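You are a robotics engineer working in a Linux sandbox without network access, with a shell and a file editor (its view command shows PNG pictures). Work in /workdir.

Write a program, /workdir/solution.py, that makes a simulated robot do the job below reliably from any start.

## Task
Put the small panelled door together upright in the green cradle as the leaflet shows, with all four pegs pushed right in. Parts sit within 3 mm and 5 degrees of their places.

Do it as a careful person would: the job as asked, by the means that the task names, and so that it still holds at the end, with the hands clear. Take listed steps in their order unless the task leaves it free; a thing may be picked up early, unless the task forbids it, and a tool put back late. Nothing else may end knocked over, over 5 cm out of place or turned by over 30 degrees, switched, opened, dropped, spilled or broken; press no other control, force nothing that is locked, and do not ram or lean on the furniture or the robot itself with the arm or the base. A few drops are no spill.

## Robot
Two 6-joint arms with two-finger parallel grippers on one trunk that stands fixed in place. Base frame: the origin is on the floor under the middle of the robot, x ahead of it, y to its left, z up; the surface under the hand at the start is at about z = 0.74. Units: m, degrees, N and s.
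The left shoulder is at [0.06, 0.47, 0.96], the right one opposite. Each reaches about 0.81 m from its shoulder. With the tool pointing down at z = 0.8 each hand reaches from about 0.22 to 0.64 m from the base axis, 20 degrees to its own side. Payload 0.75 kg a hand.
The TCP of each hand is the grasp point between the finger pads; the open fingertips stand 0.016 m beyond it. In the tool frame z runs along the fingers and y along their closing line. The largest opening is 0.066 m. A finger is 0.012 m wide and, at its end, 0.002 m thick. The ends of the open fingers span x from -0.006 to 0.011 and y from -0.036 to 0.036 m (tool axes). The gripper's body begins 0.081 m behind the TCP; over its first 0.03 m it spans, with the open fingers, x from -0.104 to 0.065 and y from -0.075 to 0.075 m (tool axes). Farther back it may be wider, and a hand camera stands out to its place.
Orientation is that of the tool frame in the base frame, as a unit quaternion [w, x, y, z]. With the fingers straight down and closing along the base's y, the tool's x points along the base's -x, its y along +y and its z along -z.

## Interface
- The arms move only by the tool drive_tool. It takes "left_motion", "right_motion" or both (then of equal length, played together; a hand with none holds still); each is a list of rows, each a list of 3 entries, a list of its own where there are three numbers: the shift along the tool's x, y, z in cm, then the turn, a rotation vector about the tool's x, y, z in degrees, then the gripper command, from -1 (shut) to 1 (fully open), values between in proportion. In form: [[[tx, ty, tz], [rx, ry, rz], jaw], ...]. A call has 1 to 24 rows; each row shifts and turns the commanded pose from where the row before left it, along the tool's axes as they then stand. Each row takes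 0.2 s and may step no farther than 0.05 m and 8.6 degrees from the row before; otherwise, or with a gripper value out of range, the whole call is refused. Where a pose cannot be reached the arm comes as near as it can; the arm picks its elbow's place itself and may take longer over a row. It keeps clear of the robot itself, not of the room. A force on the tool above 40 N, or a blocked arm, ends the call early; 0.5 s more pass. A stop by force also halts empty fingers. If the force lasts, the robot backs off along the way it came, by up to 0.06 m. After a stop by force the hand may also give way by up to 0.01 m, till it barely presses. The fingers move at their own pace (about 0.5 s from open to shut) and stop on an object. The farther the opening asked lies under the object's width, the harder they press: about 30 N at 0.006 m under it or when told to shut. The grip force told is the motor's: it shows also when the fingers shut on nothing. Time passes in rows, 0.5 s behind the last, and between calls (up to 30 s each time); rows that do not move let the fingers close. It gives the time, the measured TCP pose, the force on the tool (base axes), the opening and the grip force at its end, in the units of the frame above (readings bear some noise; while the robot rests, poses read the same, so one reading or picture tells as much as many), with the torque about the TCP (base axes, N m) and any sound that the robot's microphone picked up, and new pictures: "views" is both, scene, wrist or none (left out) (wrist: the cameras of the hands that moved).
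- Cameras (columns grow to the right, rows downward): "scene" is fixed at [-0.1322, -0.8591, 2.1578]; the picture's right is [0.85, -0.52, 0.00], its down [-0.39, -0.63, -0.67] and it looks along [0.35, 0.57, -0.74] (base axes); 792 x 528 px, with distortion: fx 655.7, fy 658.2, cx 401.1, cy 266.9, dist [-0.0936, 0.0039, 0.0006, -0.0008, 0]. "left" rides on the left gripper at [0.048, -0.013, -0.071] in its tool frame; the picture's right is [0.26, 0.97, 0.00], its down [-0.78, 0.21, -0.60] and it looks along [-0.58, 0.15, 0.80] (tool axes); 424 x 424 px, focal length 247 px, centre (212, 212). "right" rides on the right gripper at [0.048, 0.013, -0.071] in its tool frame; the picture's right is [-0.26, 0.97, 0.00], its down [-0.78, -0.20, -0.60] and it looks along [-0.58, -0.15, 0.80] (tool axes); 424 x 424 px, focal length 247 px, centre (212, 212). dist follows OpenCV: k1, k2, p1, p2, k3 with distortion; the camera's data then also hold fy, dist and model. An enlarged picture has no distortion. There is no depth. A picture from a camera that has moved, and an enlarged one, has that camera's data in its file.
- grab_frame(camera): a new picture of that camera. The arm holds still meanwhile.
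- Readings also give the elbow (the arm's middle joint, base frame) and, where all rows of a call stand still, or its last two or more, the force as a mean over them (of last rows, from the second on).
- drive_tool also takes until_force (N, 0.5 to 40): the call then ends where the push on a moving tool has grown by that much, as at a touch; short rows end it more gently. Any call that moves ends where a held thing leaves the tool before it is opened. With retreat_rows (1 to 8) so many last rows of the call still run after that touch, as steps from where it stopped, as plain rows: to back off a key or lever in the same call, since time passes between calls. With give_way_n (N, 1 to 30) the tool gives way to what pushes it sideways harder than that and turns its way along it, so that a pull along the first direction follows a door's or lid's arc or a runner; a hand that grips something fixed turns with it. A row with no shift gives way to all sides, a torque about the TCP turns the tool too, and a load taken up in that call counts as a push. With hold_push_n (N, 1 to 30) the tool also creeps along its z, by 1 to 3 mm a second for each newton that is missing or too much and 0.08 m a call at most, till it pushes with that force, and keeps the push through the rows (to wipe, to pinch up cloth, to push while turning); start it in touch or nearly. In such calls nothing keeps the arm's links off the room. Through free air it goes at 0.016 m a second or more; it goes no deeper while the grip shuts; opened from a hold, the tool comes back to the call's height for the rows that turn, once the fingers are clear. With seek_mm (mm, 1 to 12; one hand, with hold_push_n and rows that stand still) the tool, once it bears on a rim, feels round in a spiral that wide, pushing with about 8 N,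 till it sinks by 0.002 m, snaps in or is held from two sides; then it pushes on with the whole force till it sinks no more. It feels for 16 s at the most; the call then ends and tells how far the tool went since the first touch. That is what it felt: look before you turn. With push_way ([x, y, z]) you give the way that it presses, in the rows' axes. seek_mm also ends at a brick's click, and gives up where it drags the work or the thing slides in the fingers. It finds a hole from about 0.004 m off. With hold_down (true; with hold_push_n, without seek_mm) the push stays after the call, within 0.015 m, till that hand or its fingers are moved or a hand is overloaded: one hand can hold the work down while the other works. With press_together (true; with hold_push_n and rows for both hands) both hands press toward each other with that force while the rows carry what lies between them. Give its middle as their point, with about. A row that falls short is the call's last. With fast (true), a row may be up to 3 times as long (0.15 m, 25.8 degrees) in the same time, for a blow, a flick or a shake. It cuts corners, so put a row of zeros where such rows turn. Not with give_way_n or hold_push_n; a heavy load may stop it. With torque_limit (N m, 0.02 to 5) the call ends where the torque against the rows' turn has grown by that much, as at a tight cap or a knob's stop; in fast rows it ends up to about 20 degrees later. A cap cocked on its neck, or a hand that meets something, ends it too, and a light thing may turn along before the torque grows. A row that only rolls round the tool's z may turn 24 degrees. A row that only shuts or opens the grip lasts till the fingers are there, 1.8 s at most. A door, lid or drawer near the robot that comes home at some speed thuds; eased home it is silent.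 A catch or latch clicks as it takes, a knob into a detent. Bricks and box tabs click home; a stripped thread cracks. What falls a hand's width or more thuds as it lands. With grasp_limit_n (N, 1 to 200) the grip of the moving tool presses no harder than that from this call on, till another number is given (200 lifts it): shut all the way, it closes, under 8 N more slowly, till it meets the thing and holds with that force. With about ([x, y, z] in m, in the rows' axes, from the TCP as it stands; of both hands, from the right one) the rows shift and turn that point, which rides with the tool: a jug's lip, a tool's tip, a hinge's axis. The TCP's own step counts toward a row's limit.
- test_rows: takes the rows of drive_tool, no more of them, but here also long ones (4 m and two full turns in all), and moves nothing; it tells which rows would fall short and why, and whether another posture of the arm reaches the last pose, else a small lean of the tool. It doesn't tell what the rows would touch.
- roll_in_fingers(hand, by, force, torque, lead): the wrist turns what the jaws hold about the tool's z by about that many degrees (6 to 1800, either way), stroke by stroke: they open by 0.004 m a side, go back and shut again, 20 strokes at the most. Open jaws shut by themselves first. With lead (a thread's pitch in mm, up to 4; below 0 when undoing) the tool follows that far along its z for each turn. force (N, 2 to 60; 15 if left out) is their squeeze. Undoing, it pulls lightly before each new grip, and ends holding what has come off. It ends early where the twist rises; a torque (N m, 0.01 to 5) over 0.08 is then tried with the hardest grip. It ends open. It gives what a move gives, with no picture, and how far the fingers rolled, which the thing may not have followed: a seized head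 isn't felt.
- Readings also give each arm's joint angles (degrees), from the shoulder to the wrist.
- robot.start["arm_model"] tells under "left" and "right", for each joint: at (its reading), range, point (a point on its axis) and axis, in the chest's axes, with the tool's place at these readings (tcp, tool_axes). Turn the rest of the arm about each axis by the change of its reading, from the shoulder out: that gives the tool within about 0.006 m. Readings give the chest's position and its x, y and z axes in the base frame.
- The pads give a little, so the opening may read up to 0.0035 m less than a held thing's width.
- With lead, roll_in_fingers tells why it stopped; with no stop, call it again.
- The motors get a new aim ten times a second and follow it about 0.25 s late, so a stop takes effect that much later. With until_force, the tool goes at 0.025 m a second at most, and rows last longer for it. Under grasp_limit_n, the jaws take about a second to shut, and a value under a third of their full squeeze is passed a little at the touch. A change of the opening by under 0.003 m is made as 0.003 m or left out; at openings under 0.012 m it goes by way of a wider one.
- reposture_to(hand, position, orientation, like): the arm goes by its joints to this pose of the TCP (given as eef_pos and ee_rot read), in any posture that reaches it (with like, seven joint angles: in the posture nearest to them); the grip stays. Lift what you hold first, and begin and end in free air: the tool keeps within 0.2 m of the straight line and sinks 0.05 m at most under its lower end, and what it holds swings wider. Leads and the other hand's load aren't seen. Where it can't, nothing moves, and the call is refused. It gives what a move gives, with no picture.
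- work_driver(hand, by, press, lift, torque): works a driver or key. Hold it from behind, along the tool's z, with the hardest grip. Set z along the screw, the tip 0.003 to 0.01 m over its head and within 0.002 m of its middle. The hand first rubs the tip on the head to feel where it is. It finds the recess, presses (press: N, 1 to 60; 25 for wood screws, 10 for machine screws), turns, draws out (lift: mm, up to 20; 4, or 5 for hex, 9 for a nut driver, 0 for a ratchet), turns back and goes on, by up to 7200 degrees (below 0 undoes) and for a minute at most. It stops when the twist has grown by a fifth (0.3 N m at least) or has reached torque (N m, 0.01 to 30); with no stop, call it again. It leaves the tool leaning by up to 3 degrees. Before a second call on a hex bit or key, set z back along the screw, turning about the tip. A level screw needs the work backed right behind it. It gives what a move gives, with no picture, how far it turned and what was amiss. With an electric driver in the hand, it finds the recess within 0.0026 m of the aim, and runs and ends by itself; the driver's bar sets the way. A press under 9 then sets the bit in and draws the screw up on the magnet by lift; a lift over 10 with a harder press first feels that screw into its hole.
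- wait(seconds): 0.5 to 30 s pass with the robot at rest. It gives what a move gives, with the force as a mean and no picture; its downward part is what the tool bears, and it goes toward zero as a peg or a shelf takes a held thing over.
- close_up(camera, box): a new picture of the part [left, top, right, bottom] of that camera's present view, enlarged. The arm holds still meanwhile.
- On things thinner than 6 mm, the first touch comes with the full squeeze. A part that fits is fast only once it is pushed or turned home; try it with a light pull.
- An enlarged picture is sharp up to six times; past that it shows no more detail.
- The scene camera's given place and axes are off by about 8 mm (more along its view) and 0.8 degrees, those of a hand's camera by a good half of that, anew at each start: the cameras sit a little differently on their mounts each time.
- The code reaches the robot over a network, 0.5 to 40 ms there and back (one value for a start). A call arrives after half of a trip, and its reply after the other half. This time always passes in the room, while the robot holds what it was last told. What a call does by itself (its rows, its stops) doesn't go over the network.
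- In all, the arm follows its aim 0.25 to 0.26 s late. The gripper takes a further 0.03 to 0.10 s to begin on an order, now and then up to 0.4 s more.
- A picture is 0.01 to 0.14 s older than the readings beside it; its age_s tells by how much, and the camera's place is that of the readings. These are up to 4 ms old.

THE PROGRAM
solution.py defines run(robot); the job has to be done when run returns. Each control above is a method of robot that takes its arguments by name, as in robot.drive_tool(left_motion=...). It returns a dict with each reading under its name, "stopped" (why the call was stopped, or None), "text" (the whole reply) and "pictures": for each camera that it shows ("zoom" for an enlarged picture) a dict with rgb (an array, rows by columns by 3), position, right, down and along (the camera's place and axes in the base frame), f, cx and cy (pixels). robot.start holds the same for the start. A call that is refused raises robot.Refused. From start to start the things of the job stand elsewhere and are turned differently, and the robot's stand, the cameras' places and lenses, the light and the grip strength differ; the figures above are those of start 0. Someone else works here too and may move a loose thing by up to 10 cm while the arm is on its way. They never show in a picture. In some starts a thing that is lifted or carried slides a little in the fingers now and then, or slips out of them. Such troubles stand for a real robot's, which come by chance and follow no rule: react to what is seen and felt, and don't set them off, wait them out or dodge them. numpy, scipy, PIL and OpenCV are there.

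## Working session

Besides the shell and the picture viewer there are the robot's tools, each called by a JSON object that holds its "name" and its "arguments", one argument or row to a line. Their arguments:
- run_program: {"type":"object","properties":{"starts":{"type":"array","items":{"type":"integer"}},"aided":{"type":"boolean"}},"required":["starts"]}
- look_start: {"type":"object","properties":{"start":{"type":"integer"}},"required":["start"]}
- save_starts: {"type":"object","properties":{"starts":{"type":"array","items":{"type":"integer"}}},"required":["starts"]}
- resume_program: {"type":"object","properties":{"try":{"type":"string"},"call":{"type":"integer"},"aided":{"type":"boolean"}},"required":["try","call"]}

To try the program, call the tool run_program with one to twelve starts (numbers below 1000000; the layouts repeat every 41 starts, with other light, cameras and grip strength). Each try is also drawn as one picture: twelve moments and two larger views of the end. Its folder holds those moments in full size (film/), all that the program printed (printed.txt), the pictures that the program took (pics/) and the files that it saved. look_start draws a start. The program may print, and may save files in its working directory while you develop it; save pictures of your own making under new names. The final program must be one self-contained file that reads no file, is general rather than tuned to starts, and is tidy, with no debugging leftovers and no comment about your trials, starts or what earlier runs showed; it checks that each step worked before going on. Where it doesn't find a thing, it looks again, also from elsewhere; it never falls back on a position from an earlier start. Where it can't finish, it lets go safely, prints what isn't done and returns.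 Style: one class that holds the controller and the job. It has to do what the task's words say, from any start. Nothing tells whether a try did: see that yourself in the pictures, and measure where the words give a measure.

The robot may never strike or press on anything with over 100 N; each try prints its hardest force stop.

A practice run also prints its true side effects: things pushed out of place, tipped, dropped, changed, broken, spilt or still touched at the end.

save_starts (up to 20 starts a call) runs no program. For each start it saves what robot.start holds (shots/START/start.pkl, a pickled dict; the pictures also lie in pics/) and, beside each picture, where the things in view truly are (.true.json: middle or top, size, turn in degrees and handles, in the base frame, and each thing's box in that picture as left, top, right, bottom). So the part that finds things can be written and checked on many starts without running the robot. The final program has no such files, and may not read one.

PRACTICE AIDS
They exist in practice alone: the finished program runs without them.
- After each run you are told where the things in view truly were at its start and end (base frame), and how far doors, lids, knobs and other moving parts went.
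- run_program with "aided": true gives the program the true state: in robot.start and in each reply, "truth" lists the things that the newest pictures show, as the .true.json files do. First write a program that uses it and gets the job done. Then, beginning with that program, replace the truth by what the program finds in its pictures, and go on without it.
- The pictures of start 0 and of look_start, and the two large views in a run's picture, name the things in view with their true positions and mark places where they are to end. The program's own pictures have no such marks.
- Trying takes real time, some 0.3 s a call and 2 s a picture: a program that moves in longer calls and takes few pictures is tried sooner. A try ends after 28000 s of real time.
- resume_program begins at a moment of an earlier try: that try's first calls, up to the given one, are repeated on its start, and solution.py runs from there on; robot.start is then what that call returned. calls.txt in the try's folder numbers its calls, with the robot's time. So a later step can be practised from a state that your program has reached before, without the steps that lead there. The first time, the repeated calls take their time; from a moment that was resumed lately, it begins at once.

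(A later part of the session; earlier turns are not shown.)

```bash
cd /workdir/dev; cat src/e_see.py src/b_kit.py
```

```text
    # ------------------------------------------------------------ seeing

    def loosen(self, parts, doubt, about):
        """Adds doubt to the poses of parts, as one twist of the frame about that they all share."""
        carry = np.zeros((len(self.spread), 6))
        for part in parts:
            carry[part.slots] = adjoint(inv(part.pose) @ about)
        self.spread += carry @ np.diag(doubt ** 2) @ carry.T

    def allow_for_play(self):
        """After a touch, the cradle and all in it may have shifted, but the joints draw each part to its rest."""
        cradle, *door = [part for part in self.parts if part.fitted]
        carry = np.eye(len(self.spread))
        for part in door:
            if part.rest is not None:
                part.pose = part.pose @ motion(DRAW * twist_of(inv(part.pose) @ cradle.pose @ part.rest))
                carry[part.slots, part.slots] *= 1 - DRAW
                carry[part.slots, cradle.slots] = DRAW * adjoint(inv(part.pose) @ cradle.pose)
        self.spread = carry @ self.spread @ carry.T
        self.loosen([cradle, *door], six((0.6, 0.3, 0), (0, 0, 0.12)), cradle.pose)
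        self.loosen(door, six(0, (0, 0.3, 0)), cradle.pose @ shift(z=45))
        for part in door:
            self.loosen([part], PLAY[part.kind], part.pose)
        self.touched = False

    def suspect(self, part):
        """Allows for a part's having slid in the fingers or having been pushed."""
        if part.arm:
            self.loosen([part], six((5, 1, 5), (1.5, 6, 1.5)), self.tool(part.arm) @ shift(*FINGERTIP))
        elif part.kind == 'cradle':
            self.loosen([item for item in self.parts if item.fitted], six((8, 2, 0), (0, 0, 1)), part.pose)
        elif part.fitted:
            self.loosen([part], UPSET[part.kind], part.pose)
        else:
            self.loosen([part], 3 * part.shape.stride, part.pose @ shift(*part.shape.middle))

    def place_part(self, part, pose, doubt=None):
        """Sets a part's pose; with a doubt about its middle, all that was known of it before is forgotten."""
        part.pose = pose
        if part.arm:
            part.arm.grip = inv(self.tool(part.arm)) @ pose
        if doubt is not None:
            self.spread[part.slots, :] = self.spread[:, part.slots] = 0
            self.loosen([part], doubt + 1e-4, pose @ shift(*part.shape.middle))

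    def relabel(self, part, twin):
        """Describes a part by another frame of its own."""
        carry = adjoint(inv(twin))
        self.spread[part.slots, :] = carry @ self.spread[part.slots, :]
        self.spread[:, part.slots] = self.spread[:, part.slots] @ carry.T
        self.place_part(part, part.pose @ twin)

    def poses(self):
        return np.array([part.pose for part in self.parts])

    def marks(self, view, camera, poses, wanted=None, step=6):
        """The edge points that a camera should see on the parts, each in its part's own frame."""
        present = [part.number for part in self.parts if not part.lost or part.number in (wanted or ())]
        columns = []
        for k in wanted or present:
            points, directions, edge = outline(view, self.parts[k].shape, inv(camera) @ poses[k], step)
            columns.append((points, directions, np.full(len(edge), k), edge + 1000 * k, apply(poses[k], points)))
        points, directions, owner, edge, places = (np.concatenate(column) for column in zip(*columns))
        solids = np.concatenate([apply(poses[k], self.parts[k].shape.blocks) for k in present])
        seen = ~hidden(camera[:3, 3], places, solids)
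        seen[seen] = ~hidden(camera[:3, 3], places[seen], apply(camera, view.screens), 1.0)
        _, edge, counts = np.unique(edge[seen], return_inverse=True, return_counts=True)
        doubt = np.array([part.shape.doubt for part in self.parts])[owner[seen]]
        return Bag(points=points[seen], directions=directions[seen], places=places[seen], owner=owner[seen],
                   peers=counts[edge], doubt=doubt)

    def prominence(self, eye, poses, marks):
        """How surely each mark should show: an edge between two faces of one part may not."""
        weights = np.ones(len(marks.owner))
        for k in np.unique(marks.owner):
            own, origin, blocks = marks.owner == k, apply(inv(poses[k]), eye), self.parts[k].shape.blocks
            rays = marks.points[own] - origin
            aside = 0.7 * unit(np.cross(rays, marks.directions[own]))
            on_part = [hidden(origin, origin + 3 * (rays + side), blocks) for side in (aside, -aside)]
            weights[own] = np.where(on_part[0] & on_part[1], 0.3, 1)
        return weights

    def measure(self, view, camera, first, poses, marks, radius):
        """How far each mark lies from an edge of the picture, and how that changes with every pose."""
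        to_view = inv(camera) @ poses[marks.owner]
        points = np.einsum('nij,nj->ni', to_view[:, :3, :3], marks.points) + to_view[:, :3, 3]
        normals = image_normals(points, np.einsum('nij,nj->ni', to_view[:, :3, :3], marks.directions))
        scale = view.f / points[:, 2]
        radii = np.clip(radius * scale, 1.5 + radius / 2, 14)
        offsets, found = find_edges(view, project(view, points), normals, radii)
        push = np.column_stack([normals, -(normals * points[:, :2]).sum(1) / points[:, 2]]) * scale[:, None]
        own = np.einsum('ni,nij->nj', push, to_view[:, :3, :3])
        slopes = np.zeros((len(points), len(poses) + 1, 6))
        slopes[np.arange(len(points)), marks.owner] = np.column_stack([own, np.cross(marks.points, own)])
        to_first = inv(first) @ camera
        push = push @ to_first[:3, :3].T
        slopes[:, -1] = -np.column_stack([push, np.cross(apply(to_first, points), push)])
        shared = 0.15 ** 2 + (marks.doubt * scale) ** 2
        return (slopes.reshape(len(points), -1), offsets, found / (0.35 ** 2 + marks.peers * shared),
                np.sqrt((0.25 * radii) ** 2 + 3 * shared), marks.owner)

    def first_guess(self, views, turns, camera, doubt):
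        """Twists for all parts and the camera that bring the doubtful ones near what the pictures show."""
        poses, change = self.poses(), np.zeros((len(self.parts) + 1, 6))
        if np.sqrt(np.trace(doubt[3:, 3:])) * views[0].f > 3:
            marks = self.marks(views[0], camera @ turns[0], poses)
            if len(marks.owner) > 20:
                directions = np.einsum('nij,nj->ni', poses[marks.owner, :3, :3], marks.directions)
                change[-1] = hunt(views[0], marks.places, directions,
                                  lambda twists: inv(camera @ motion(twists) @ turns[0]), doubt, self.random, 5000)
        for part in self.parts:
            spread = self.spread[part.slots, part.slots]
            if not part.lost and np.diag(spread) @ np.repeat([1, norm(part.shape.hull).max() ** 2 / 3], 3) > 6:
                choices = [(self.marks(view, eye, poses, [part.number], 3), view, eye)
                           for view, eye in zip(views, camera @ motion(change[-1]) @ turns)]
                marks, view, eye = max(choices, key=lambda choice: min(len(choice[0].owner), 120))
                if len(marks.owner) > 20:
                    seen = inv(eye) @ part.pose
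                    change[part.number] = hunt(view, marks.points, marks.directions,
                                               lambda twists: seen @ motion(twists), spread, self.random)
        return change

    def fit(self, views, camera, doubt):
        """Fits the camera and all parts to pictures taken from one place. Nothing is stored yet.

        The first picture's camera is expected at camera, with the covariance doubt.
        """
        before = np.concatenate([self.poses(), [camera]])
        spread = np.pad(self.spread, (0, 6))
        spread[-6:, -6:] = doubt
        turns = np.array([inv(views[0].reported) @ view.reported for view in views])
        prior, change = np.linalg.inv(spread), self.first_guess(views, turns, camera, doubt)
        for stage, radius in enumerate((3, 2, 1.3, 0.9, 0.6, 0.4)):
            poses = before @ motion(change)
            if stage in (0, 2):
                marks = [self.marks(view, eye, poses[:-1]) for view, eye in zip(views, poses[-1] @ turns)]
            columns = [self.measure(view, eye, poses[-1], poses[:-1], some, radius)
                       for view, eye, some in zip(views, poses[-1] @ turns, marks) if len(some.owner)]
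            if not columns:
                return Bag(quality=0, counts=np.zeros(len(self.parts)), support=np.zeros(len(self.parts)))
            slopes, offsets, weights, widths, owner = (np.concatenate(column) for column in zip(*columns))
            step = np.zeros(change.size)
            for _ in range(4):
                trust = weights / (1 + ((offsets - slopes @ step) / widths) ** 2) ** 2
                knowledge = slopes.T @ (slopes * trust[:, None]) + prior
                step = np.linalg.solve(knowledge, slopes.T @ (trust * offsets) - prior @ change.ravel())
            change += step.reshape(-1, 6)
        expected = np.concatenate([self.prominence(poses[-1, :3, 3], poses, some) for some in marks])
        shown = expected * (weights > 0) * (abs(offsets - slopes @ step) < 1.4 * widths)
        counts, shown, expected = (np.bincount(owner, each, len(self.parts)) for each in (None, shown, expected))
        return Bag(poses=before @ motion(change), spread=np.linalg.inv(knowledge), counts=counts,
                   quality=shown.sum() / (expected.sum() + 6), support=shown / (expected + 1e-9))

    def fit_boldly(self, views, result, doubt, parts):
        """Improves a fit by letting those of some parts move far that the pictures don't bear out.

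        A part that rests in its rack or in the door is moved only for a clear gain.
        """
        needed = {part.number: result.support[part.number] + (0.3 if part.rest is not None else 0.12) for part in parts}
        weak = [part for part in parts if result.counts[part.number] >= 10 and needed[part.number] < 0.85]
        while weak:
            known = self.spread.copy()
            for part in weak:
                self.suspect(part)
            attempt, self.spread = self.fit(views, result.poses[-1], doubt), known
            better = [part for part in weak if attempt.quality > result.quality
                      and attempt.support[part.number] > max(0.55, needed[part.number])]
            if len(better) == len(weak):
                return attempt
            weak = better
        return result

    def adopt(self, views, result):
        self.spread = result.spread[:-6, :-6].copy()
        for part, pose, support, count in zip(self.parts, result.poses, result.support, result.counts):
            self.place_part(part, pose)
            part.support = support if count >= 10 else None
            if count >= 40:
                part.missed = 0 if support > 0.6 else part.missed + (support < 0.35)
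        self.place_views(views, result.poses[-1])

    @staticmethod
    def place_views(views, camera):
        for view in views:
            view.camera = camera @ inv(views[0].reported) @ view.reported

    def pictures(self, name, camera=None, windows=()):
        """A new picture and close-ups of it, each with the arms' blocks that may hide things, in its own frame."""
        views = [view_of(self.robot.grab_frame(camera=name)['pictures'][name])]
        views += [view_of(self.robot.close_up(camera=name, box=window)['pictures']['zoom']) for window in windows]
        self.place_views(views, self.base @ views[0].reported if camera is None else camera)
        blocks = np.concatenate([self.body(arm, loaded=False)[:4 if arm.name == name else None] for arm in self.arms])
        for view in views:
            view.screens = apply(inv(view.camera), blocks)
        return views

    def look(self, arm, spots=(), field=70, focus=()):
        """Takes a picture and close-ups, field mm across, of spots; tells whether they could be made out."""
        if self.touched:
            self.allow_for_play()
        camera, windows = self.tool(arm) @ self.lens(arm), []
        for spot in apply(inv(camera), np.reshape(spots, (-1, 3))):
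            half = int(np.clip(field / 2 * WRIST.f / spot[2], 36, 150))
            u, v = np.clip(project(WRIST, spot), half, WRIST.size - half).astype(int).tolist()
            windows.append([u - half, v - half, u + half, v + half])
        arm.views = self.pictures(arm.name, camera, windows)
        return self.make_out(arm, arm.views, focus)

    def make_out(self, arm, views, focus):
        """Updates all that a hand's pictures show. The parts in focus may have moved, the first one far."""
        camera = self.tool(arm) @ self.lens(arm)
        slopes = np.array([twist_of(inv(camera) @ self.tool(arm, model=model) @ self.lens(arm, model))
                           for model in arm.model + np.diag(MODEL_DOUBT * 1e-4)]).T / (MODEL_DOUBT * 1e-4)
        doubt = slopes @ arm.spread @ slopes.T + np.diag(six(0.5, 0.1) ** 2)
        fresh, wide = len(arm.sightings) <= 5, np.diag(six(6, 1.5) ** 2)
        result = self.fit(views, camera, doubt + fresh * wide)
        if result.quality < 0.8 if fresh else result.quality < 0.55 and result.counts[:2].sum() > 100:
            attempt = self.fit(views, camera, doubt + (1 + fresh) * wide)
            result = attempt if attempt.quality > result.quality + (0.04 if fresh else 0.15) else result
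        result = self.fit_boldly(views, result, doubt, [*focus, self.parts[1]])
        if result.quality < 0.55:
            return False
        known = self.spread.copy()
        self.adopt(views, result)
        may_slide = focus and focus[0].rest is None and (focus[0].fitted or focus[0].arm and focus[0].kind != 'peg')
        slide = self.slide_of(focus[0], views) if may_slide else 0
        if abs(slide) > 1.5:
            self.spread = known
            self.place_part(focus[0], focus[0].pose @ shift(*slide * focus[0].shape.axis), six(0.8, 0.5))
            result = self.fit(views, result.poses[-1], doubt)
            self.adopt(views, result)
        if result.counts[:2].sum() > 80:
            spread = result.spread[-6:, -6:] + np.diag(six(0.2, 0.04) ** 2)
            arm.sightings.append((arm.q, result.poses[-1], np.linalg.inv(np.linalg.cholesky(spread))))
            self.calibrate(arm)
        return True

    def sees(self, arm, focus, spots=(), field=70):
        """Looks, and tells whether the pictures bear out the pose of the first part in focus."""
        return self.look(arm, spots, field, focus) and (focus[0].support or 0) > 0.45

    def viewpoint(self, arm, spots, heading, dip, distance=190, roll=None, keep_clear=()):
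        """Joint angles from which the hand's camera sees spots, as nearly along a direction as it can, or None."""
        spots, count = np.reshape(spots, (-1, 3)), 2500
        scatter = self.random.normal(size=(3, count)) * self.random.uniform(0.2, 1.6, count)
        headings, dips = heading + 25 * scatter[0], np.clip(dip + 20 * scatter[1], -10, 89)
< truncated 16 characters >s, rolls = distance * np.exp(0.4 * abs(scatter[2]) - 0.1), self.random.uniform(-180, 180, count)
        cameras = (shift(*spots.mean(0)) @ turn(Z, headings) @ turn(Y, 90 + dips) @ turn(Z, rolls + 90)
                   @ shift(z=-distances) @ turn(X, -self.random.uniform(12, 30, count)))
        tools = cameras @ inv(self.lens(arm))
        q = self.joints(arm, tools)
        costs = (((headings - heading) * np.cos(np.radians(dip)) / 12) ** 2 + ((dips - dip) / 15) ** 2
                 + (1.73 * distances / distance) ** 2 + norm((q - arm.q) * JOINT_LEVER) / 500
                 + (0 if roll is None else ((rolls - roll) / 15) ** 2))
        reachable = np.flatnonzero(self.headroom(arm, tools) > 2)
        order = reachable[np.argsort(costs[reachable])]
        others = np.concatenate([self.things(), self.body(self.other(arm))])
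        fixed, margin = np.concatenate([others, *keep_clear]), 22 if len(arm.sightings) > 2 else 55
        for some in np.array_split(order, len(order) // 40 + 1):
            for k in some[clearance(self.body(arm, q[some]), fixed, margin) >= margin]:
                eye = cameras[k, :3, 3]
                targets = spots + 28 * unit(eye - spots)
                if not hidden(eye, targets, np.concatenate([others, self.body(arm, q[k])[:4]]), 3).any():
                    return q[k]
        return None

    def face(self, arm, spots, heading, dip, distance=190, roll=None, keep_clear=()):
        """Sends an empty hand to look at spots from its own side; tells whether it got there."""
        self.set_jaw(arm, FULL_OPENING)
        q = self.viewpoint(arm, spots, -heading * arm.side, dip, distance, roll, keep_clear)
        return q is not None and self.move(arm, q)

    # ------------------------------------------------------------ weighing one pose against another

    def unexplained(self, views, part, toll=0.1):
        """The views with the edges masked out that belong to anything but one part."""
        others = [item.number for item in self.parts if item is not part and not item.lost]
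        results = []
        for view in views:
            mask = np.ones(view.size[::-1], np.float32)
            places = self.marks(view, view.camera, self.poses(), others, 2).places
            u, v = np.clip(np.rint(project(view, apply(inv(view.camera), places))), 0, view.size - 1).astype(int).T
            mask[v, u] = 0
            results.append(Bag(**{**vars(view), 'maps': {}, 'toll': toll, 'mask': cv2.erode(mask, np.ones((5, 5)))}))
        return results

    def evidence(self, part, pose, views, slides=None):
        """How strongly views speak for a pose of a part or, by its crosswise edges, for each of some slides.

        Edges that fall together count once, and crosswise ones not at all close to other things,
        where a part may only pass out of sight.
        """
        poses, things = self.poses(), self.things([part])
        poses[part.number] = pose
        tries = pose @ shift(*np.outer(part.shape.axis, [0] if slides is None else slides))
        total = np.zeros(len(tries))
        for view in views:
            marks, to_view = self.marks(view, view.camera, poses, [part.number], 3), inv(view.camera)
            used = np.flatnonzero((abs(marks.directions @ part.shape.axis) < 0.5) | (slides is None))
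            if slides is not None:
                others = np.concatenate([things, apply(view.camera, view.screens)])
                used = used[~hidden(view.camera[:3, 3], marks.places[used], others, 3.5)]
            used = used[np.unique(project(view, apply(to_view, marks.places[used])) // 4, True, axis=0)[1]]
            if len(used):
                total += len(used) * match(view, marks.points[used], marks.directions[used], to_view @ tries, 1)
        return total

    def slide_of(self, part, views):
        """How far a part is seen to lie along its length from where it is thought to be."""
        views, coarse, fine = self.unexplained(views, part), np.arange(-28, 29, 4), np.arange(-2, 2, 0.25)
        scores = np.concatenate([self.evidence(part, part.pose @ shift(*slide * part.shape.axis), views, fine)
                                 for slide in coarse])
        slides = (coarse[:, None] + fine).ravel()
        best = slides[scores.argmax()]
        if scores.max() < 1.5 * max(scores[abs(slides) < 1.2].max(), 0) + 6:
            return 0
        here, there = (self.evidence(part, part.pose @ shift(*by * part.shape.axis), views)[0] for by in (0, best))
        return best if there > here + 4 else 0

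    def turn_round(self, part, views, margin):
        """Turns a part's pose end for end or side for side if views speak for that; tells whether they did."""
        views, middle = self.unexplained(views, part), shift(*part.shape.middle)
        flips = [middle @ flip @ inv(middle) for flip in (np.eye(4), turn(X, 180), turn(Y, 180), turn(Z, 180))]
        scores = np.array([self.evidence(part, part.pose @ flip, views)[0] for flip in flips])
        if part.kind in ('panel', 'muntin', 'peg') or scores.max() <= scores[0] + margin:
            return False
        self.relabel(part, flips[scores.argmax()])
        return True

# ---------------------------------------------------------------- the kit

def ring(centre, axis, radius):
    angles = np.linspace(0, 2 * np.pi, 17)
    points = np.tile(np.array(centre, float), (17, 1))
    points[:, (axis + 1) % 3] += radius * np.cos(angles)
    points[:, (axis + 2) % 3] += radius * np.sin(angles)
    return np.stack([points[:-1], points[1:]], 1)


def shape_of(edges, blocks, hull, rods=(), doubt=0.1):
    """Edges to be seen, solid blocks that hide them, a simpler hull to keep clear of, and the edges' doubt.

    Each entry of the stride, taken as a twist about the middle, moves the shape's corners by 1 mm.
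    """
    low, size = hull.min((0, 1)), np.ptp(hull, (0, 1))
    return Bag(edges=np.array(edges), blocks=np.array(blocks), hull=hull, rods=rods, doubt=doubt, size=size,
               middle=low + size / 2, axis=np.eye(3)[np.argmax(size)],
               stride=np.append(np.ones(3), 2 / np.sqrt(size @ size - size ** 2)))


def joinery(boxes, cuts=(), holes=(), hull=None, doubt=0.06):
    """A shape made of boxes less cuts, with the mouths of its peg holes as (centre, radius)."""
    boxes, cuts = (np.array(item, float).reshape(-1, 3, 2) for item in (boxes, cuts))
    ticks = [np.unique(np.concatenate([boxes, cuts])[:, axis]) for axis in range(3)]
    middles = np.stack(np.meshgrid(*[(t[1:] + t[:-1]) / 2 for t in ticks], indexing='ij'), -1)[..., None, :]
    in_box, in_cut = (((middles > b[:, :, 0]) & (middles < b[:, :, 1])).all(-1).any(-1) for b in (boxes, cuts))
    solid = in_box & ~in_cut
    edges = [edge for centre, radius in holes for edge in ring(centre, X, radius)]
    for axis in range(3):
        i, j = (axis + 1) % 3, (axis + 2) % 3
        cells = np.pad(solid.transpose(i, j, axis), 1).astype(int)
        around = cells[1:, 1:] + cells[1:, :-1] + cells[:-1, 1:] + cells[:-1, :-1]
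        for count in (1, 3):
            change = np.diff((around == count).astype(int), axis=2)
            for (a, b, start), (_, _, end) in zip(np.argwhere(change == 1), np.argwhere(change == -1)):
                edge = np.zeros((2, 3))
                edge[:, i], edge[:, j], edge[:, axis] = ticks[i][a], ticks[j][b], ticks[axis][[start, end]]
                edges.append(edge)
    blocks, uncovered = [], solid.copy()
    for low in np.argwhere(solid):
        if uncovered[tuple(low)]:
            high = low + 1
            for axis in (Z, Y, X):
                while (high[axis] < solid.shape[axis]
                       and solid[tuple(map(slice, low, high + np.eye(3, dtype=int)[axis]))].all()):
                    high[axis] += 1
            uncovered[tuple(map(slice, low, high))] = False
            blocks.append(box(*[ticks[axis][end[axis]] for axis in range(3) for end in (low, high)]))
    hull = np.array([box(*item.ravel()) for item in (boxes if hull is None else np.array(hull))])
    return shape_of(edges, blocks, hull, doubt=doubt)


def turned(rods, rings):
    """A shape turned about z: rods are (from, to, radius) and rings are (height, radius)."""
    cores = np.array([box(-0.9 * r, 0.9 * r, -0.37 * r, 0.37 * r, low, high) for low, high, r in rods])
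    return shape_of(np.concatenate([ring((0, 0, z), Z, r) for z, r in rings]),
                    apply(turn(Z, np.arange(0, 180, 45)), cores).reshape(-1, 8, 3),
                    np.array([box(-r, r, -r, r, low, high) for low, high, r in rods]), rods)


def rail(height, groove):
    return joinery([(-10, 10, -88.6, 88.6, 0, height), (-3.45, 3.45, -125, 125, 0, height)],
                   [(-3.85, 3.85, -98, 98, *groove)],
                   [((x, y, height / 2), 4.85) for x in (-3.45, 3.45) for y in (-HOLE_Y, HOLE_Y)])


def grips(kind, axis, width, xs, ys, zs):
    """Tool poses in a part's frame with the fingertips at given spots, closing along an axis.

    A grip costs more the less of the pads it uses and the less room it leaves the part to slide down.
    """
    x, y, z, angle, flip = grid(xs, ys, zs, np.arange(0, 360, 7.5), (0, 180))
    across = (turn(Z, 90), np.eye(4), turn(X, 90))[axis]
    tools = shift(x, y, z) @ turn(axis, angle) @ across @ turn(Z, flip) @ shift(*-FINGERTIP)
    hull = SHAPES[kind].hull
    if SHAPES[kind].rods:
        core = apply(inv(tools), grid([0], [0], np.arange(*SHAPES[kind].rods[-1][:2], 0.4)).T) - FINGERTIP
        covered = ((abs(core[..., X]) < 4.5) & (core[..., Z] < -1)).sum(-1)
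    else:
        pad = apply(tools, grid(np.arange(-2, 8, 1.5), [width / 2 - 0.3], np.arange(15.5, 5, -1.5)).T)[:, :, None]
        covered = ((pad > hull.min(1)) & (pad < hull.max(1))).all(-1).any(-1).sum(-1)
    usable = (covered >= 8) & (clearance(apply(tools, hand_blocks(0, width)[2:]), hull, 8) >= 8)
    shallow = np.maximum(0, 1 - (hull[..., Z].max() - z[usable]) / 19.5)
    return Bag(tools=tools[usable], width=width, costs=12 / covered[usable] + 8 * shallow)


def stances(kind):
    """The poses in which a part may rest, with its middle at the origin; first on its broad side along x."""
    flat, across = turn(Y, 90), turn(Z, 90)
    ways = ([turn(Y, 97), np.eye(4), turn(Y, 180)] if kind == 'peg' else [flat] if kind == 'panel' else
            [across @ flat, across] if 'rail' in kind else [flat, flat @ across, np.eye(4)])
    return np.array(ways) @ shift(*-SHAPES[kind].middle)


HOLE_Y = 107.0
SHAPES = {
    'board': joinery([(-210, 109.5, -389.5, 389.5, -18, 0), (17, 63, 177, 381, 0, 34.6),
                      (-46, 66, -350, -190, 0, 24.5), (-105.4, -75, 169.4, 351, 0, 15.8),
                      (-49.7, -35.5, -102, 102, 0, 8), (-25, 25, 145.5, 160, 0, 8), (-25, 25, -160, -145.5, 0, 8)],
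                     doubt=0.3),
    'cradle': joinery([(-35, 35, -145, 145, 0, 45), (10.45, 35, -145, 145, 0, 75)],
                      [(-10.45, 10.45, -125.5, 125.5, 36, 80)]),
    'bottom rail': rail(44, (35, 45)),
    'top rail': rail(36, (-1, 9)),
    'stile': joinery([(-9.87, 9.87, -17.85, 17.85, 0, 209.9)],
                     [(-3.9, 3.9, -20, 20, 173.5, 211), (-3.9, 3.9, -20, 20, -1, 44.5),
                      (-3.9, 3.9, -20, -8.9, -1, 211)],
                     [((x, 0, z), 4.4) for x in (-9.87, 9.87) for z in (22, 192)]),
    'muntin': joinery([(-10, -3.85, -15, 15, 8.4, 137.4), (3.85, 10, -15, 15, 8.4, 137.4),
                       (-3.5, 3.5, -6, 6, 0, 145.8), (-3.85, 3.85, -6, 6, 8.4, 137.4)],
                      hull=[(-10, 10, -15, 15, 8.4, 137.4), (-3.5, 3.5, -6, 6, 0, 145.8)]),
    'panel': joinery([(-3.2, 3.2, -22.35, 22.35, 0, 145.9)], doubt=0.15),
    'peg': turned([(2, 19, 4), (19, 29.6, 7)], [(0, 2.4), (19, 7), (29.6, 7), (31.2, 5.4)]),
}
WEIGHTS = {'bottom rail': 0.11, 'top rail': 0.09, 'stile': 0.075, 'muntin': 0.045, 'panel': 0.03, 'peg': 0.002}

# The board's racks, and where parts are first looked for on it.
KIT_PLACES = [('cradle', 0, 0), ('bottom rail', -100, 0), ('top rail', -165, 0), ('stile', 40, 350), ('stile', 40, 275),
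              ('muntin', 40, 205), *[('panel', x, y) for x in (-30, 50) for y in (-225, -315)],
              *[('peg', -90, y) for y in (335, 285, 235, 185)]]
SEARCH_SPOTS = np.array([(-90, y, 30) for y in (0, 150, -150, 310, -310)]
                        + [(110, y, 50) for y in (0, 200, -200)] + [(0, y, 30) for y in (460, -460)], float)

# What stands around the board: the table, a wall, the leaflet, and other things at the table's far end.
ROOM = np.array([box(-270, 600, -1500, 700, -200, -19), box(-900, 600, 625, 900, -200, 900),
                 box(185, 400, -260, 300, -19, 290), box(-270, 600, -1500, -560, -19, 50)])

# How far a part in the door may move when the door is touched, and when it is pushed itself.
PLAY = {'bottom rail': six((0.25, 0.3, 0.03), (0.02, 0.1, 0.08)), 'top rail': six((0.7, 0.7, 0.3), (0.1, 0.3, 0.3)),
        'stile': six((0.25, 0.3, 0.05), (0.25, 0.25, 0.4)), 'muntin': six((0.2, 0.4, 0.05), (0.15, 0.2, 0.5)),
        'panel': six((0.3, 0.5, 0.05), (0.15, 0.2, 0.5)), 'peg': six(0.5, (1, 1, 0))}
UPSET = {'bottom rail': six((1, 1, 4), (1.5, 2, 0.5)), 'top rail': six((2, 2, 4), (1.5, 1, 1)),
         'stile': six((0.5, 1, 2), (2, 1.2, 1)), 'muntin': six((0.5, 4, 1.5), (1.5, 2, 1)),
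         'panel': six((1, 5, 2), (2, 2, 3)), 'peg': six((0.7, 0.7, 5), (3, 3, 0))}

# How near to its place a part's middle must be to be home, and to be in its joint at all.
HOME = {'bottom rail': six((2, 2, 1.8), (1, 3, 1)), 'top rail': six((2.5, 2.5, 1.8), (1, 3, 2)),
        'stile': six((2.8, 2.2, 2), (1.5, 2, 3)), 'muntin': six((2.5, 2.3, 2), (2, 3, 4)),
        'panel': six((2.5, 2.8, 2), (2, 3, 4)), 'peg': six((3.5, 3.5, 1.6), (12, 12, 180))}
ENGAGED = {'bottom rail': six((5, 6, 12), (4, 12, 3)), 'top rail': six((5, 6, 14), (5, 8, 3)),
           'stile': six((6, 8, 30), (5, 5, 5)), 'muntin': six((5, 25, 6), (6, 5, 8)),
           'panel': six((6, 9, 14), (5, 5, 15)), 'peg': six((5, 5, 15), (20, 20, 180))}

ALONG_RAIL = (-45, -30, -15, 0, 15, 30, 45)
GRIPS = {
    'bottom rail': [grips('bottom rail', X, 20, [0], ALONG_RAIL, (12, 24, 28, 32, 36, 39)),
                    grips('bottom rail', Z, 44, (-5, 5), (-30, 0, 30), [22])],
    'top rail': [grips('top rail', X, 20, [0], ALONG_RAIL, (9, 16, 27)),
                 grips('top rail', Z, 36, (-5, 5), (-30, 0, 30), [18])],
    'stile': [grips('stile', X, 20, [0], (-8, 0, 8), range(55, 175, 20)),
              grips('stile', Y, 35.8, (-8, -3, 3, 8), [0], range(55, 175, 20))],
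    'muntin': [grips('muntin', X, 20, [0], [0], range(45, 135, 20)),
               grips('muntin', Y, 30, (-8, -3, 3, 8), [0], range(45, 135, 20))],
    'panel': [grips('panel', X, 6.5, [0], (-10, 0, 10), (45, 65, 85, 105, 125, 138)),
              grips('panel', Y, 44.7, (-5, -3, -1, 0, 1, 3, 5), [0], (45, 73, 100, 126, 143, 145))],
    'peg': [grips('peg', Y, 14, (-2.5, 0, 2.5), [0], (22.5, 24.5))],
}
```

```bash
cd /workdir/dev; cat src/f_start.py src/g_plan.py
```

```text
    # ------------------------------------------------------------ getting to know the place

    def clear_the_view(self):
        """Lifts both hands and takes them to their own sides."""
        for arm in self.arms:
            tool = self.tool(arm)
            self.glide(arm, shift(min(0, 300 - tool[X, 3]), 0, max(0, 1120 - tool[Z, 3])) @ tool, 25)
            self.get_in_step(arm, self.rest_joints(arm))

    def find_board(self, view):
        """Seeks the green cradle in a picture and checks the whole kit around it; tells whether it is there."""
        hue, saturation, value = cv2.split(cv2.cvtColor(cv2.blur(view.rgb, (3, 3)), cv2.COLOR_RGB2HSV))
        green = (hue > 30) & (hue < 95) & (saturation > 35) & (value > 15)
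        _, labels, stats, _ = cv2.connectedComponentsWithStats(green.astype(np.uint8))
        for label in 1 + np.argsort(-stats[1:, cv2.CC_STAT_AREA])[:4]:
            rays = np.column_stack([(np.argwhere(labels == label)[:, ::-1] - view.centre) / view.f,
                                    np.ones(stats[label, cv2.CC_STAT_AREA])]) @ view.reported[:3, :3].T
            eye = view.reported[:3, 3]
            spots = (eye + rays * (TABLE_HEIGHT + 65 - eye[2]) / rays[:, 2:])[:, :2]
            centre, sides, angle = cv2.minAreaRect(spots.astype(np.float32))
            if not 150 < max(sides) < 450:
                continue
            yaw = (angle + (90 if sides[0] > sides[1] else 0) + 90) % 180 - 90
            self.base = inv(shift(*centre, TABLE_HEIGHT + 19) @ turn(Z, yaw))
            camera = self.base @ view.reported
            carry = adjoint(inv(camera))
            result = self.fit([view], camera, carry @ np.diag(six((12, 20, 15), (0.8, 0.8, 4)) ** 2) @ carry.T)
            if result.quality > 0.6:
                found = view.reported @ inv(result.poses[-1])
                sight = found[:3, 3] - eye
                place = eye + sight * (TABLE_HEIGHT + 19 - eye[2]) / sight[2]
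                self.base = inv(shift(*place) @ turn(Z, np.degrees(twist_of(found)[5])))
                return True
        return False

    def locate_kit(self):
        """Finds the board in the scene picture, or else with the hands' cameras."""
        if self.find_board(*self.pictures('scene')):
            return True
        for arm, heading, dip in itertools.product(self.arms, (-45, -15, -75), (45, 60)):
            camera = shift(200, -80 * arm.side, 260) @ turn(Z, heading * arm.side) @ turn(Y, 105 + dip) @ turn(Z, 90)
            self.get_in_step(arm, inverse(camera @ inv(arm.mount)))
            found = self.find_board(*self.pictures(arm.name))
            self.get_in_step(arm, self.rest_joints(arm))
            if found:
                return True
        return False

    def survey(self, arm):
        """Looks at the kit from all round until the arm's own errors are known; gives the views."""
        tour = [((-50, 90, 20), 30, 60, 0, 330), ((-30, 150, 50), 0, 40, -30, 300), ((-20, 220, 40), -15, 60, 70, 280),
                ((-50, 60, 20), 40, 75, -90, 240), ((-40, 20, 40), 80, 55, 170, 240), ((0, 60, 60), 80, 25, 20, 220),
                ((-20, 60, 50), 20, 20, 0, 220)]
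        views = []
        for number, ((x, y, z), heading, dip, roll, distance) in enumerate(tour * 2):
            if number >= len(tour) and len(arm.sightings) >= len(tour) - 1:
                break
            if self.face(arm, (x, y * arm.side, z), heading, dip, distance, roll * arm.side) and self.look(arm):
                views += arm.views
        self.park(arm)
        ensure(len(arm.sightings) >= 5, f"the {arm.name} hand's camera can't make out the kit")
        return views

    def shade(self, part, views):
        """How light the upper half of a standing panel looks against the pictures that show it."""
        values = []
        for heading in (30, 0, 60, -20, 80):
            points = apply(part.pose, grid([0], (-12, 0, 12), (80, 100, 120)).T)
            for view in views:
                pixels = project(view, apply(inv(view.camera), points))
                others = np.concatenate([self.things([part]), apply(view.camera, view.screens)])
                shown = ((pixels > 0) & (pixels < view.size - 1)).all(1)
                u, v = np.rint(pixels[shown & ~hidden(view.camera[:3, 3], points, others, 2)]).astype(int).T
                values.extend(view.image[v, u].mean(1) - np.median(view.image))
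            if len(values) >= 6:
                return np.median(values)
            arm = self.arms[int(apply(inv(self.base), points[0])[Y] < 0)]
            views = arm.views if self.face(arm, points[4], heading, 30, 280) and self.look(arm) else []
        raise Setback('a panel is not to be seen')

    # ------------------------------------------------------------ finding a part again

    @staticmethod
    def is_buried(part, pose):
        """Whether a pose would put a part deep into the board, as when an empty socket is taken for it."""
        spot, hull = apply(pose, part.shape.middle) + [0, 0, 4], SHAPES['board'].hull
        return ((spot > hull.min(1)) & (spot < hull.max(1))).all(1).any()

    def examine(self, part, mates=(), wanted=1):
        """Looks closely at a part that no hand holds, until wanted sides show it; tells whether it is there."""
        shape, views, shown, missed = part.shape, [], 0, 0
        reach = shape.axis * max(0, shape.size.max() / 2 - 25)
        near = self.arms[int(apply(inv(self.base) @ part.pose, shape.middle)[Y] < 0)]
        for arm, heading in ((near, 55), (self.other(near), 55), (near, 10), (near, 90), (self.other(near), 10)):
            spots = apply(part.pose, shape.middle + np.unique([reach, -reach], axis=0))
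            dip = 25 if part.fitted or spots[:, Z].max() > 90 else 50
            if not self.face(arm, spots.mean(0), heading, dip, 150 + 0.3 * shape.size.max()):
                continue
            if self.sees(arm, [part, *mates], spots) and not self.is_buried(part, part.pose) and (
                    part.fitted or self.evidence(part, part.pose, self.unexplained(arm.views, part, 0.3))[0] > 0):
                views += arm.views
                shown += 1
                self.turn_round(part, views, 0 if wanted > 1 else SURE_MARGIN)
            elif part.support is not None:
                missed += 1
            if shown == wanted or missed == 2:
                break
        return shown > 0 and missed < 2

    def resting_poses(self, part, spot, stance, count):
        """Random poses near a spot in which a part lies on what is there or leans against it."""
        def cells(points):
            return np.moveaxis(np.clip(points[..., :2] / 4 + 200, 0, 399).astype(int), -1, 0)

        heights, shape = np.full((400, 400), -19.0), part.shape
        for block in self.things([part]):
            under = tuple(map(slice, cells(block.min(0) + 3), cells(block.max(0) + 1)))
            heights[under] = np.maximum(heights[under], block[:, Z].max())
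        x, y = self.random.normal(spot[:2], 100, (count, 2)).T
        pitch = 75 * self.random.uniform(-1.2, 1, count).clip(0) ** 2
        bank = self.random.normal(0, 20, count) * (self.random.random(count) < 0.15)
        poses = shift(x, y) @ turn(Z, self.random.uniform(0, 360, count)) @ turn(Y, pitch) @ turn(X, bank) @ stance
        corners = shape.hull.reshape(-1, 3) - shape.middle
        probes = apply(poses, [shape.middle + corners * (1 - share * shape.axis) for share in (0, 0.5, 1)])
        poses[:, Z, 3] += (heights[tuple(cells(probes))] - probes[..., Z]).max((1, 2))
        return poses

    def climb(self, part, views, typical, batches):
        """Picks from batches of poses, which show a part much as a typical one does, those that fit views best."""
        shape, to_view = part.shape, inv(views[0].camera) @ typical
        points, directions, _ = outline(views[0], shape, to_view, 2)
        shown = self.random.permutation(np.flatnonzero(~hidden(inv(to_view)[:3, 3], points, shape.blocks)))
        if len(shown) < 10:
            return []

        def scores(poses, blur, count):
            return sum(match(view, points[shown[:count]], directions[shown[:count]], inv(view.camera) @ poses, blur)
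                       for view in views)

        def best_by_place(poses, merit, count):
            poses = poses[np.argsort(-merit)]
            firsts = np.unique(apply(poses, shape.middle) // (4 + shape.size.max() / 15), True, axis=0)[1]
            return poses[np.sort(firsts)[:count]]

        coarse, middle = 2 if shape.rods else 4, shift(*shape.middle)
        poses = np.concatenate([best_by_place(batch, scores(batch, coarse, 36), 60) for batch in batches])
        for blur, size, keep in ((coarse, coarse, 100), (coarse, 2, 60), (2, 2, 40), (2, 1, 25), (1, 0.6, 15)):
            steps = self.random.normal(size=(len(poses), 12000 // len(poses), 6)) * size * shape.stride
            tries = poses[:, None] @ middle @ motion(steps * np.linspace(0, 1.3, steps.shape[1])[:, None]) @ inv(middle)
            merit = scores(tries.reshape(-1, 4, 4), blur, 90).reshape(len(poses), -1)
            poses = best_by_place(tries[np.arange(len(poses)), merit.argmax(1)], merit.max(1), keep)
        return list(poses)

    def likely_poses(self, part, views, spot, anchors):
        """The best few poses for a part that lies near a spot or stands near one of some anchor poses."""
        views, shape, found = self.unexplained(views, part), part.shape, []
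        for stance in stances(part.kind):
            found += self.climb(part, views, shift(*spot) @ stance,
                                (self.resting_poses(part, spot, stance, 40000) for _ in range(8)))
        for anchor in anchors:
            steps = self.random.normal(size=(3, 10000, 6)) * six((3, 20, 20), (12, 4, 4)) * [[[0.05]], [[0.3]], [[1]]]
            found += self.climb(part, views, anchor, anchor @ motion(steps))
        merit = [0 if self.is_buried(part, pose) else self.evidence(part, pose, views)[0] for pose in found]
        best = []
        for k in np.argsort(merit)[::-1]:
            if merit[k] > 0.06 * shape.size.max() * len(views) and all(
                    norm(apply(found[k], shape.middle) - apply(pose, shape.middle)) > 20 for pose in best):
                best.append(found[k])
        return best[:3]

    def find(self, part, seat):
        """Seeks a part that is not where it was, first near there and then all over the table."""
        part.lost, part.fitted, self.touched = True, False, True
        ensure(part.vain_searches < 2, f'the {part.kind} is gone')
        last = apply(part.pose, part.shape.middle)
        for spot in SEARCH_SPOTS[np.argsort(norm((SEARCH_SPOTS - last)[:, :2] * (1.5, 1)))]:
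            views = []
            for arm in self.arms:
                self.park(self.other(arm))
                for heading in (5, 80):
                    if self.face(arm, spot, heading, 60, 270):
                        self.look(arm)
                        views += arm.views
            for pose in self.likely_poses(part, views, spot, [part.rack, seat]) if views else ():
                part.lost = False
                self.place_part(part, pose, 2 * part.shape.stride)
                if self.examine(part, wanted=2):
                    return
                part.lost = True
        part.vain_searches += 1
        raise Setback(f'the {part.kind} is nowhere to be seen')

    # ------------------------------------------------------------ choosing a grip

    @staticmethod
    def spins(part):
        """The turns about its upright after which a part looks the same."""
        return turn(Z, np.arange(0, 360, {'peg': 22.5, 'stile': 360}.get(part.kind, 180)))

    @staticmethod
    def flips(part):
        """The ways up in which a part looks the same."""
        middle = shift(*part.shape.middle)
        return middle @ turn(X, np.array([0, 180] if part.kind in ('panel', 'muntin') else [0])) @ inv(middle)

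    def lift_height(self, part):
        """How far a part must rise to be free of its rack or its joints."""
        heights = np.arange(0, 200, 4.0)
        gaps = clearance(apply(shift(z=heights) @ part.pose, part.shape.hull), self.things([part]), 6)
        return heights[np.argmax(gaps >= 6)] + 4

    def rate(self, arm, part, tools, width, strokes, spare):
        """The costs of taking or leaving a part with given tool poses; infinite where that can't be done.

        The part must be able to make the strokes from there, and the fingers to open by spare on each side.
        """
        costs, some, fixed = np.zeros(len(tools)), np.arange(len(tools)), self.things([part])
        room, gaps = np.full(len(tools), np.inf), np.full(len(tools), 8.0)
        stations = [(np.eye(4), shift(z=-back), width + 2 * spare) for back in (0, BACK_OFF / 2, BACK_OFF)]
        stations += [(stroke, np.eye(4), width) for stroke in strokes]
        for stroke, back, _ in stations:
            room[some] = np.minimum(room[some], self.headroom(arm, stroke @ tools[some] @ back))
            some = some[room[some] > 1]
        q = self.joints(arm, tools[some])
        costs[some] = (4 / (room[some] + 1) + abs(q[:, 3]) / 200 + (q[:, 5] / 200) ** 2
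                       + (np.maximum(0, 55 - q[:, 2]) / 18) ** 2)
        for stroke, back, opening in stations:
            blocks = self.body(arm, self.joints(arm, stroke @ tools[some] @ back), opening, False)[:, :-1]
            gaps[some] = np.minimum(gaps[some], clearance(blocks, fixed, 8))
            some = some[gaps[some] > 0.8]
        return np.where((room > 1) & (gaps > 0.8), costs + 3 / (gaps + 0.5), np.inf)

    def rate_grips(self, arm, part, families, poses, strokes, spare, extra=0.0):
        """For every grip of a part: its cost at the best of some poses of the part, and that pose's number."""
        costs = np.concatenate([
            self.rate(arm, part, (poses[:, None] @ family.tools).reshape(-1, 4, 4), family.width, strokes, spare)
            .reshape(len(poses), -1) for family in families], 1) + np.reshape(extra, (-1, 1))
        return costs.min(0), costs.argmin(0)

    def rate_taking(self, arm, part, families):
        """For every grip: the cost of taking a part with it, and the frame of the part that it then refers to."""
        if part.arm:
            costs = np.concatenate([np.full(len(family.tools), 0 if family is families[-1] and arm.part else np.inf)
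                                    for family in families])
            return costs, np.tile(np.eye(4), (len(costs), 1, 1))
        twins = self.spins(part) if part.kind == 'peg' else self.flips(part)[:1 if part.pose[Z, Z] > 0.7 else 2]
        costs, best = self.rate_grips(arm, part, families, part.pose @ twins, [shift(z=self.lift_height(part))],
                                      TAKING_SPARE)
        return costs, twins[best]

    def rate_leaving(self, arm, step, families):
        """For every grip: the cost of fitting a part with it, the part's spin and the height of letting go."""
        part, spins = step.part, self.spins(step.part)
        way = np.array([part.pose, step.seat()]) if step.engaged else step.seat() @ np.array(step.way)
        costs = []
        for lift in step.releases:
            leaving = way[-1] @ shift(z=lift)
            costs.append(self.rate_grips(arm, part, families, leaving @ spins, way[:-1] @ inv(leaving), LEAVING_SPARE))
        costs, spin = np.swapaxes(costs, 0, 1)
        costs = costs + np.sqrt(step.releases)[:, None] * step.reluctance
        best = costs.argmin(0)
        twins = spins[spin[best, np.arange(len(best))].astype(int)]
        tips = apply(twins @ np.concatenate([family.tools for family in families]), FINGERTIP)
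        unsuited = np.concatenate([np.full(len(family.tools), step.width not in (None, family.width))
                                   for family in families]) * (4 if step.engaged else 25)
        costs = costs.min(0) + unsuited + (norm(tips[:, :2]) / 25) ** 2 + abs(tips[:, Z]) / 60
        return costs, twins, np.array(step.releases)[best]

    def plan(self, step, whim):
        """Chooses who takes a part and who fits it, with which grips, and where it changes hands.

        Random costs of up to whim vary the choice. A plan without a twin only moves the part to a better place.
        """
        part, families = step.part, list(GRIPS[step.part.kind])
        if part.arm:
            about = motion(self.random.normal(size=(20, 6)) * six(0.7, 0.5))
            families.append(Bag(tools=inv(part.arm.grip) @ about, width=part.arm.width, costs=np.ones(len(about))))
        tools = np.concatenate([family.tools for family in families])
        widths = np.concatenate([np.full(len(family.tools), family.width) for family in families])
        own = np.concatenate([family.costs for family in families]) + self.random.uniform(0, whim, len(tools))
        leaving = [self.rate_leaving(arm, step, families) for arm in self.arms]
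        taking = [(np.zeros(len(tools)), last) if step.engaged else self.rate_taking(arm, part, families)
                  for arm, (_, last, _) in zip(self.arms, leaving)]
        plans = []
        for arm, (take, first), (leave, last, lift) in zip(self.arms, taking, leaving):
            k = np.argmin(take + own + leave)
            plans.append(Bag(cost=take[k] + own[k] + leave[k], holds=[(arm, first[k] @ tools[k], widths[k])],
                             twin=last[k] @ inv(first[k]), lift=lift[k]))
            k = np.argmin(take + own)
            plans.append(Bag(cost=np.inf if step.engaged else take[k] + own[k] + DETOUR_COST, twin=None,
                             holds=[(arm, first[k] @ tools[k], widths[k])]))
        for giver, (take, first), (leave, last, lift) in zip(self.arms, taking, leaving[::-1]):
            hope = (take + own).min() + (leave + own).min() + HANDOVER_COST
            if part.kind != 'peg' and not step.engaged and hope < min(plan.cost for plan in plans):
                cost, i, j, meeting = self.plan_meeting(giver, part, tools, widths, take + own, leave + own)
                plans.append(Bag(cost=cost + HANDOVER_COST, meeting=meeting @ inv(first[i]),
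                                 twin=last[j] @ inv(first[i]), lift=lift[j],
                                 holds=[(giver, first[i] @ tools[i], widths[i]),
                                        (self.other(giver), first[i] @ tools[j], widths[j])]))
        return min(plans, key=lambda plan: plan.cost)

    def plan_meeting(self, giver, part, tools, widths, take, leave):
        """The cheapest pair of grips that two hands can have on a part at once, and a pose to meet at."""
        taker = self.other(giver)
        givers, takers = (np.argsort(costs)[:min(count, np.isfinite(costs).sum())]
                          for costs, count in ((take, 700), (leave, 24)))

        def hands(arm, some):
            blocks = np.array([hand_blocks(arm.side, width + 2 * TAKING_SPARE) for width in widths[some]])
            return np.concatenate([np.einsum('nij,nbcj->nbci', poses[:, :3, :3], blocks) + poses[:, None, None, :3, 3]
                                   for poses in (tools[some], tools[some] @ shift(z=-BACK_OFF))], 1)

        giving = hands(giver, givers)
        gaps = np.array([clearance(giving, taking, 40) for taking in hands(taker, takers)]).T
        pairs = np.where(gaps > 12, take[givers, None] + leave[takers] + 60 / (gaps + 1), np.inf)
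        keep = np.argsort(pairs.min(1))[:120]
        givers, pairs, count, fixed = givers[keep], pairs[keep], 700, self.things([part])
        places = self.random.normal((-135, apply(self.base, (350, 0, 0))[Y], 220), (40, 60, 55), (count, 3))
        leans = self.random.normal(0, 18, (2, count)) * self.random.choice((1, 1, 3), count)
        meetings = (shift(*places.T) @ turn(X, leans[0]) @ turn(Y, leans[1])
                    @ turn(Z, self.random.uniform(0, 360, count)) @ shift(*-part.shape.middle))
        exposure = np.where(clearance(apply(meetings, part.shape.hull), fixed, 30) < 30, np.inf,
                            ((places[:, X] + 100) / 60) ** 2 + places[:, Z] / 200 + norm(leans.T) / 60)
        strain = []
        for arm, some in ((giver, givers), (taker, takers)):
            poses = meetings @ tools[some, None]
            room = np.minimum(self.headroom(arm, poses), self.headroom(arm, poses @ shift(z=-60)))
            roll = abs(self.joints(arm, poses)[..., 5])
            strain.append(np.where(room > 3, 12 / np.maximum(room, 1) + roll / 300, np.inf))
        costs = (pairs[..., None] + strain[0][:, None] + strain[1] + exposure).reshape(-1, count)
        for k in np.argsort(costs.min(0))[:min(250, np.isfinite(costs.min(0)).sum())]:
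            i, j = np.unravel_index(costs[:, k].argmin(), pairs.shape)
            bodies = [self.body(arm, self.joints(arm, meetings[k] @ tools[n] @ shift(z=np.array([0, -60]))),
                                widths[n] + 2 * TAKING_SPARE, False)
                      for arm, n in ((giver, givers[i]), (taker, takers[j]))]
            if (clearance(np.concatenate(bodies), fixed, 25).min() >= 25
                    and clearance(bodies[0], bodies[1][0], 12).min() >= 12):
                return costs[:, k].min(), givers[i], takers[j], meetings[k]
        return np.inf, 0, 0, np.eye(4)
```

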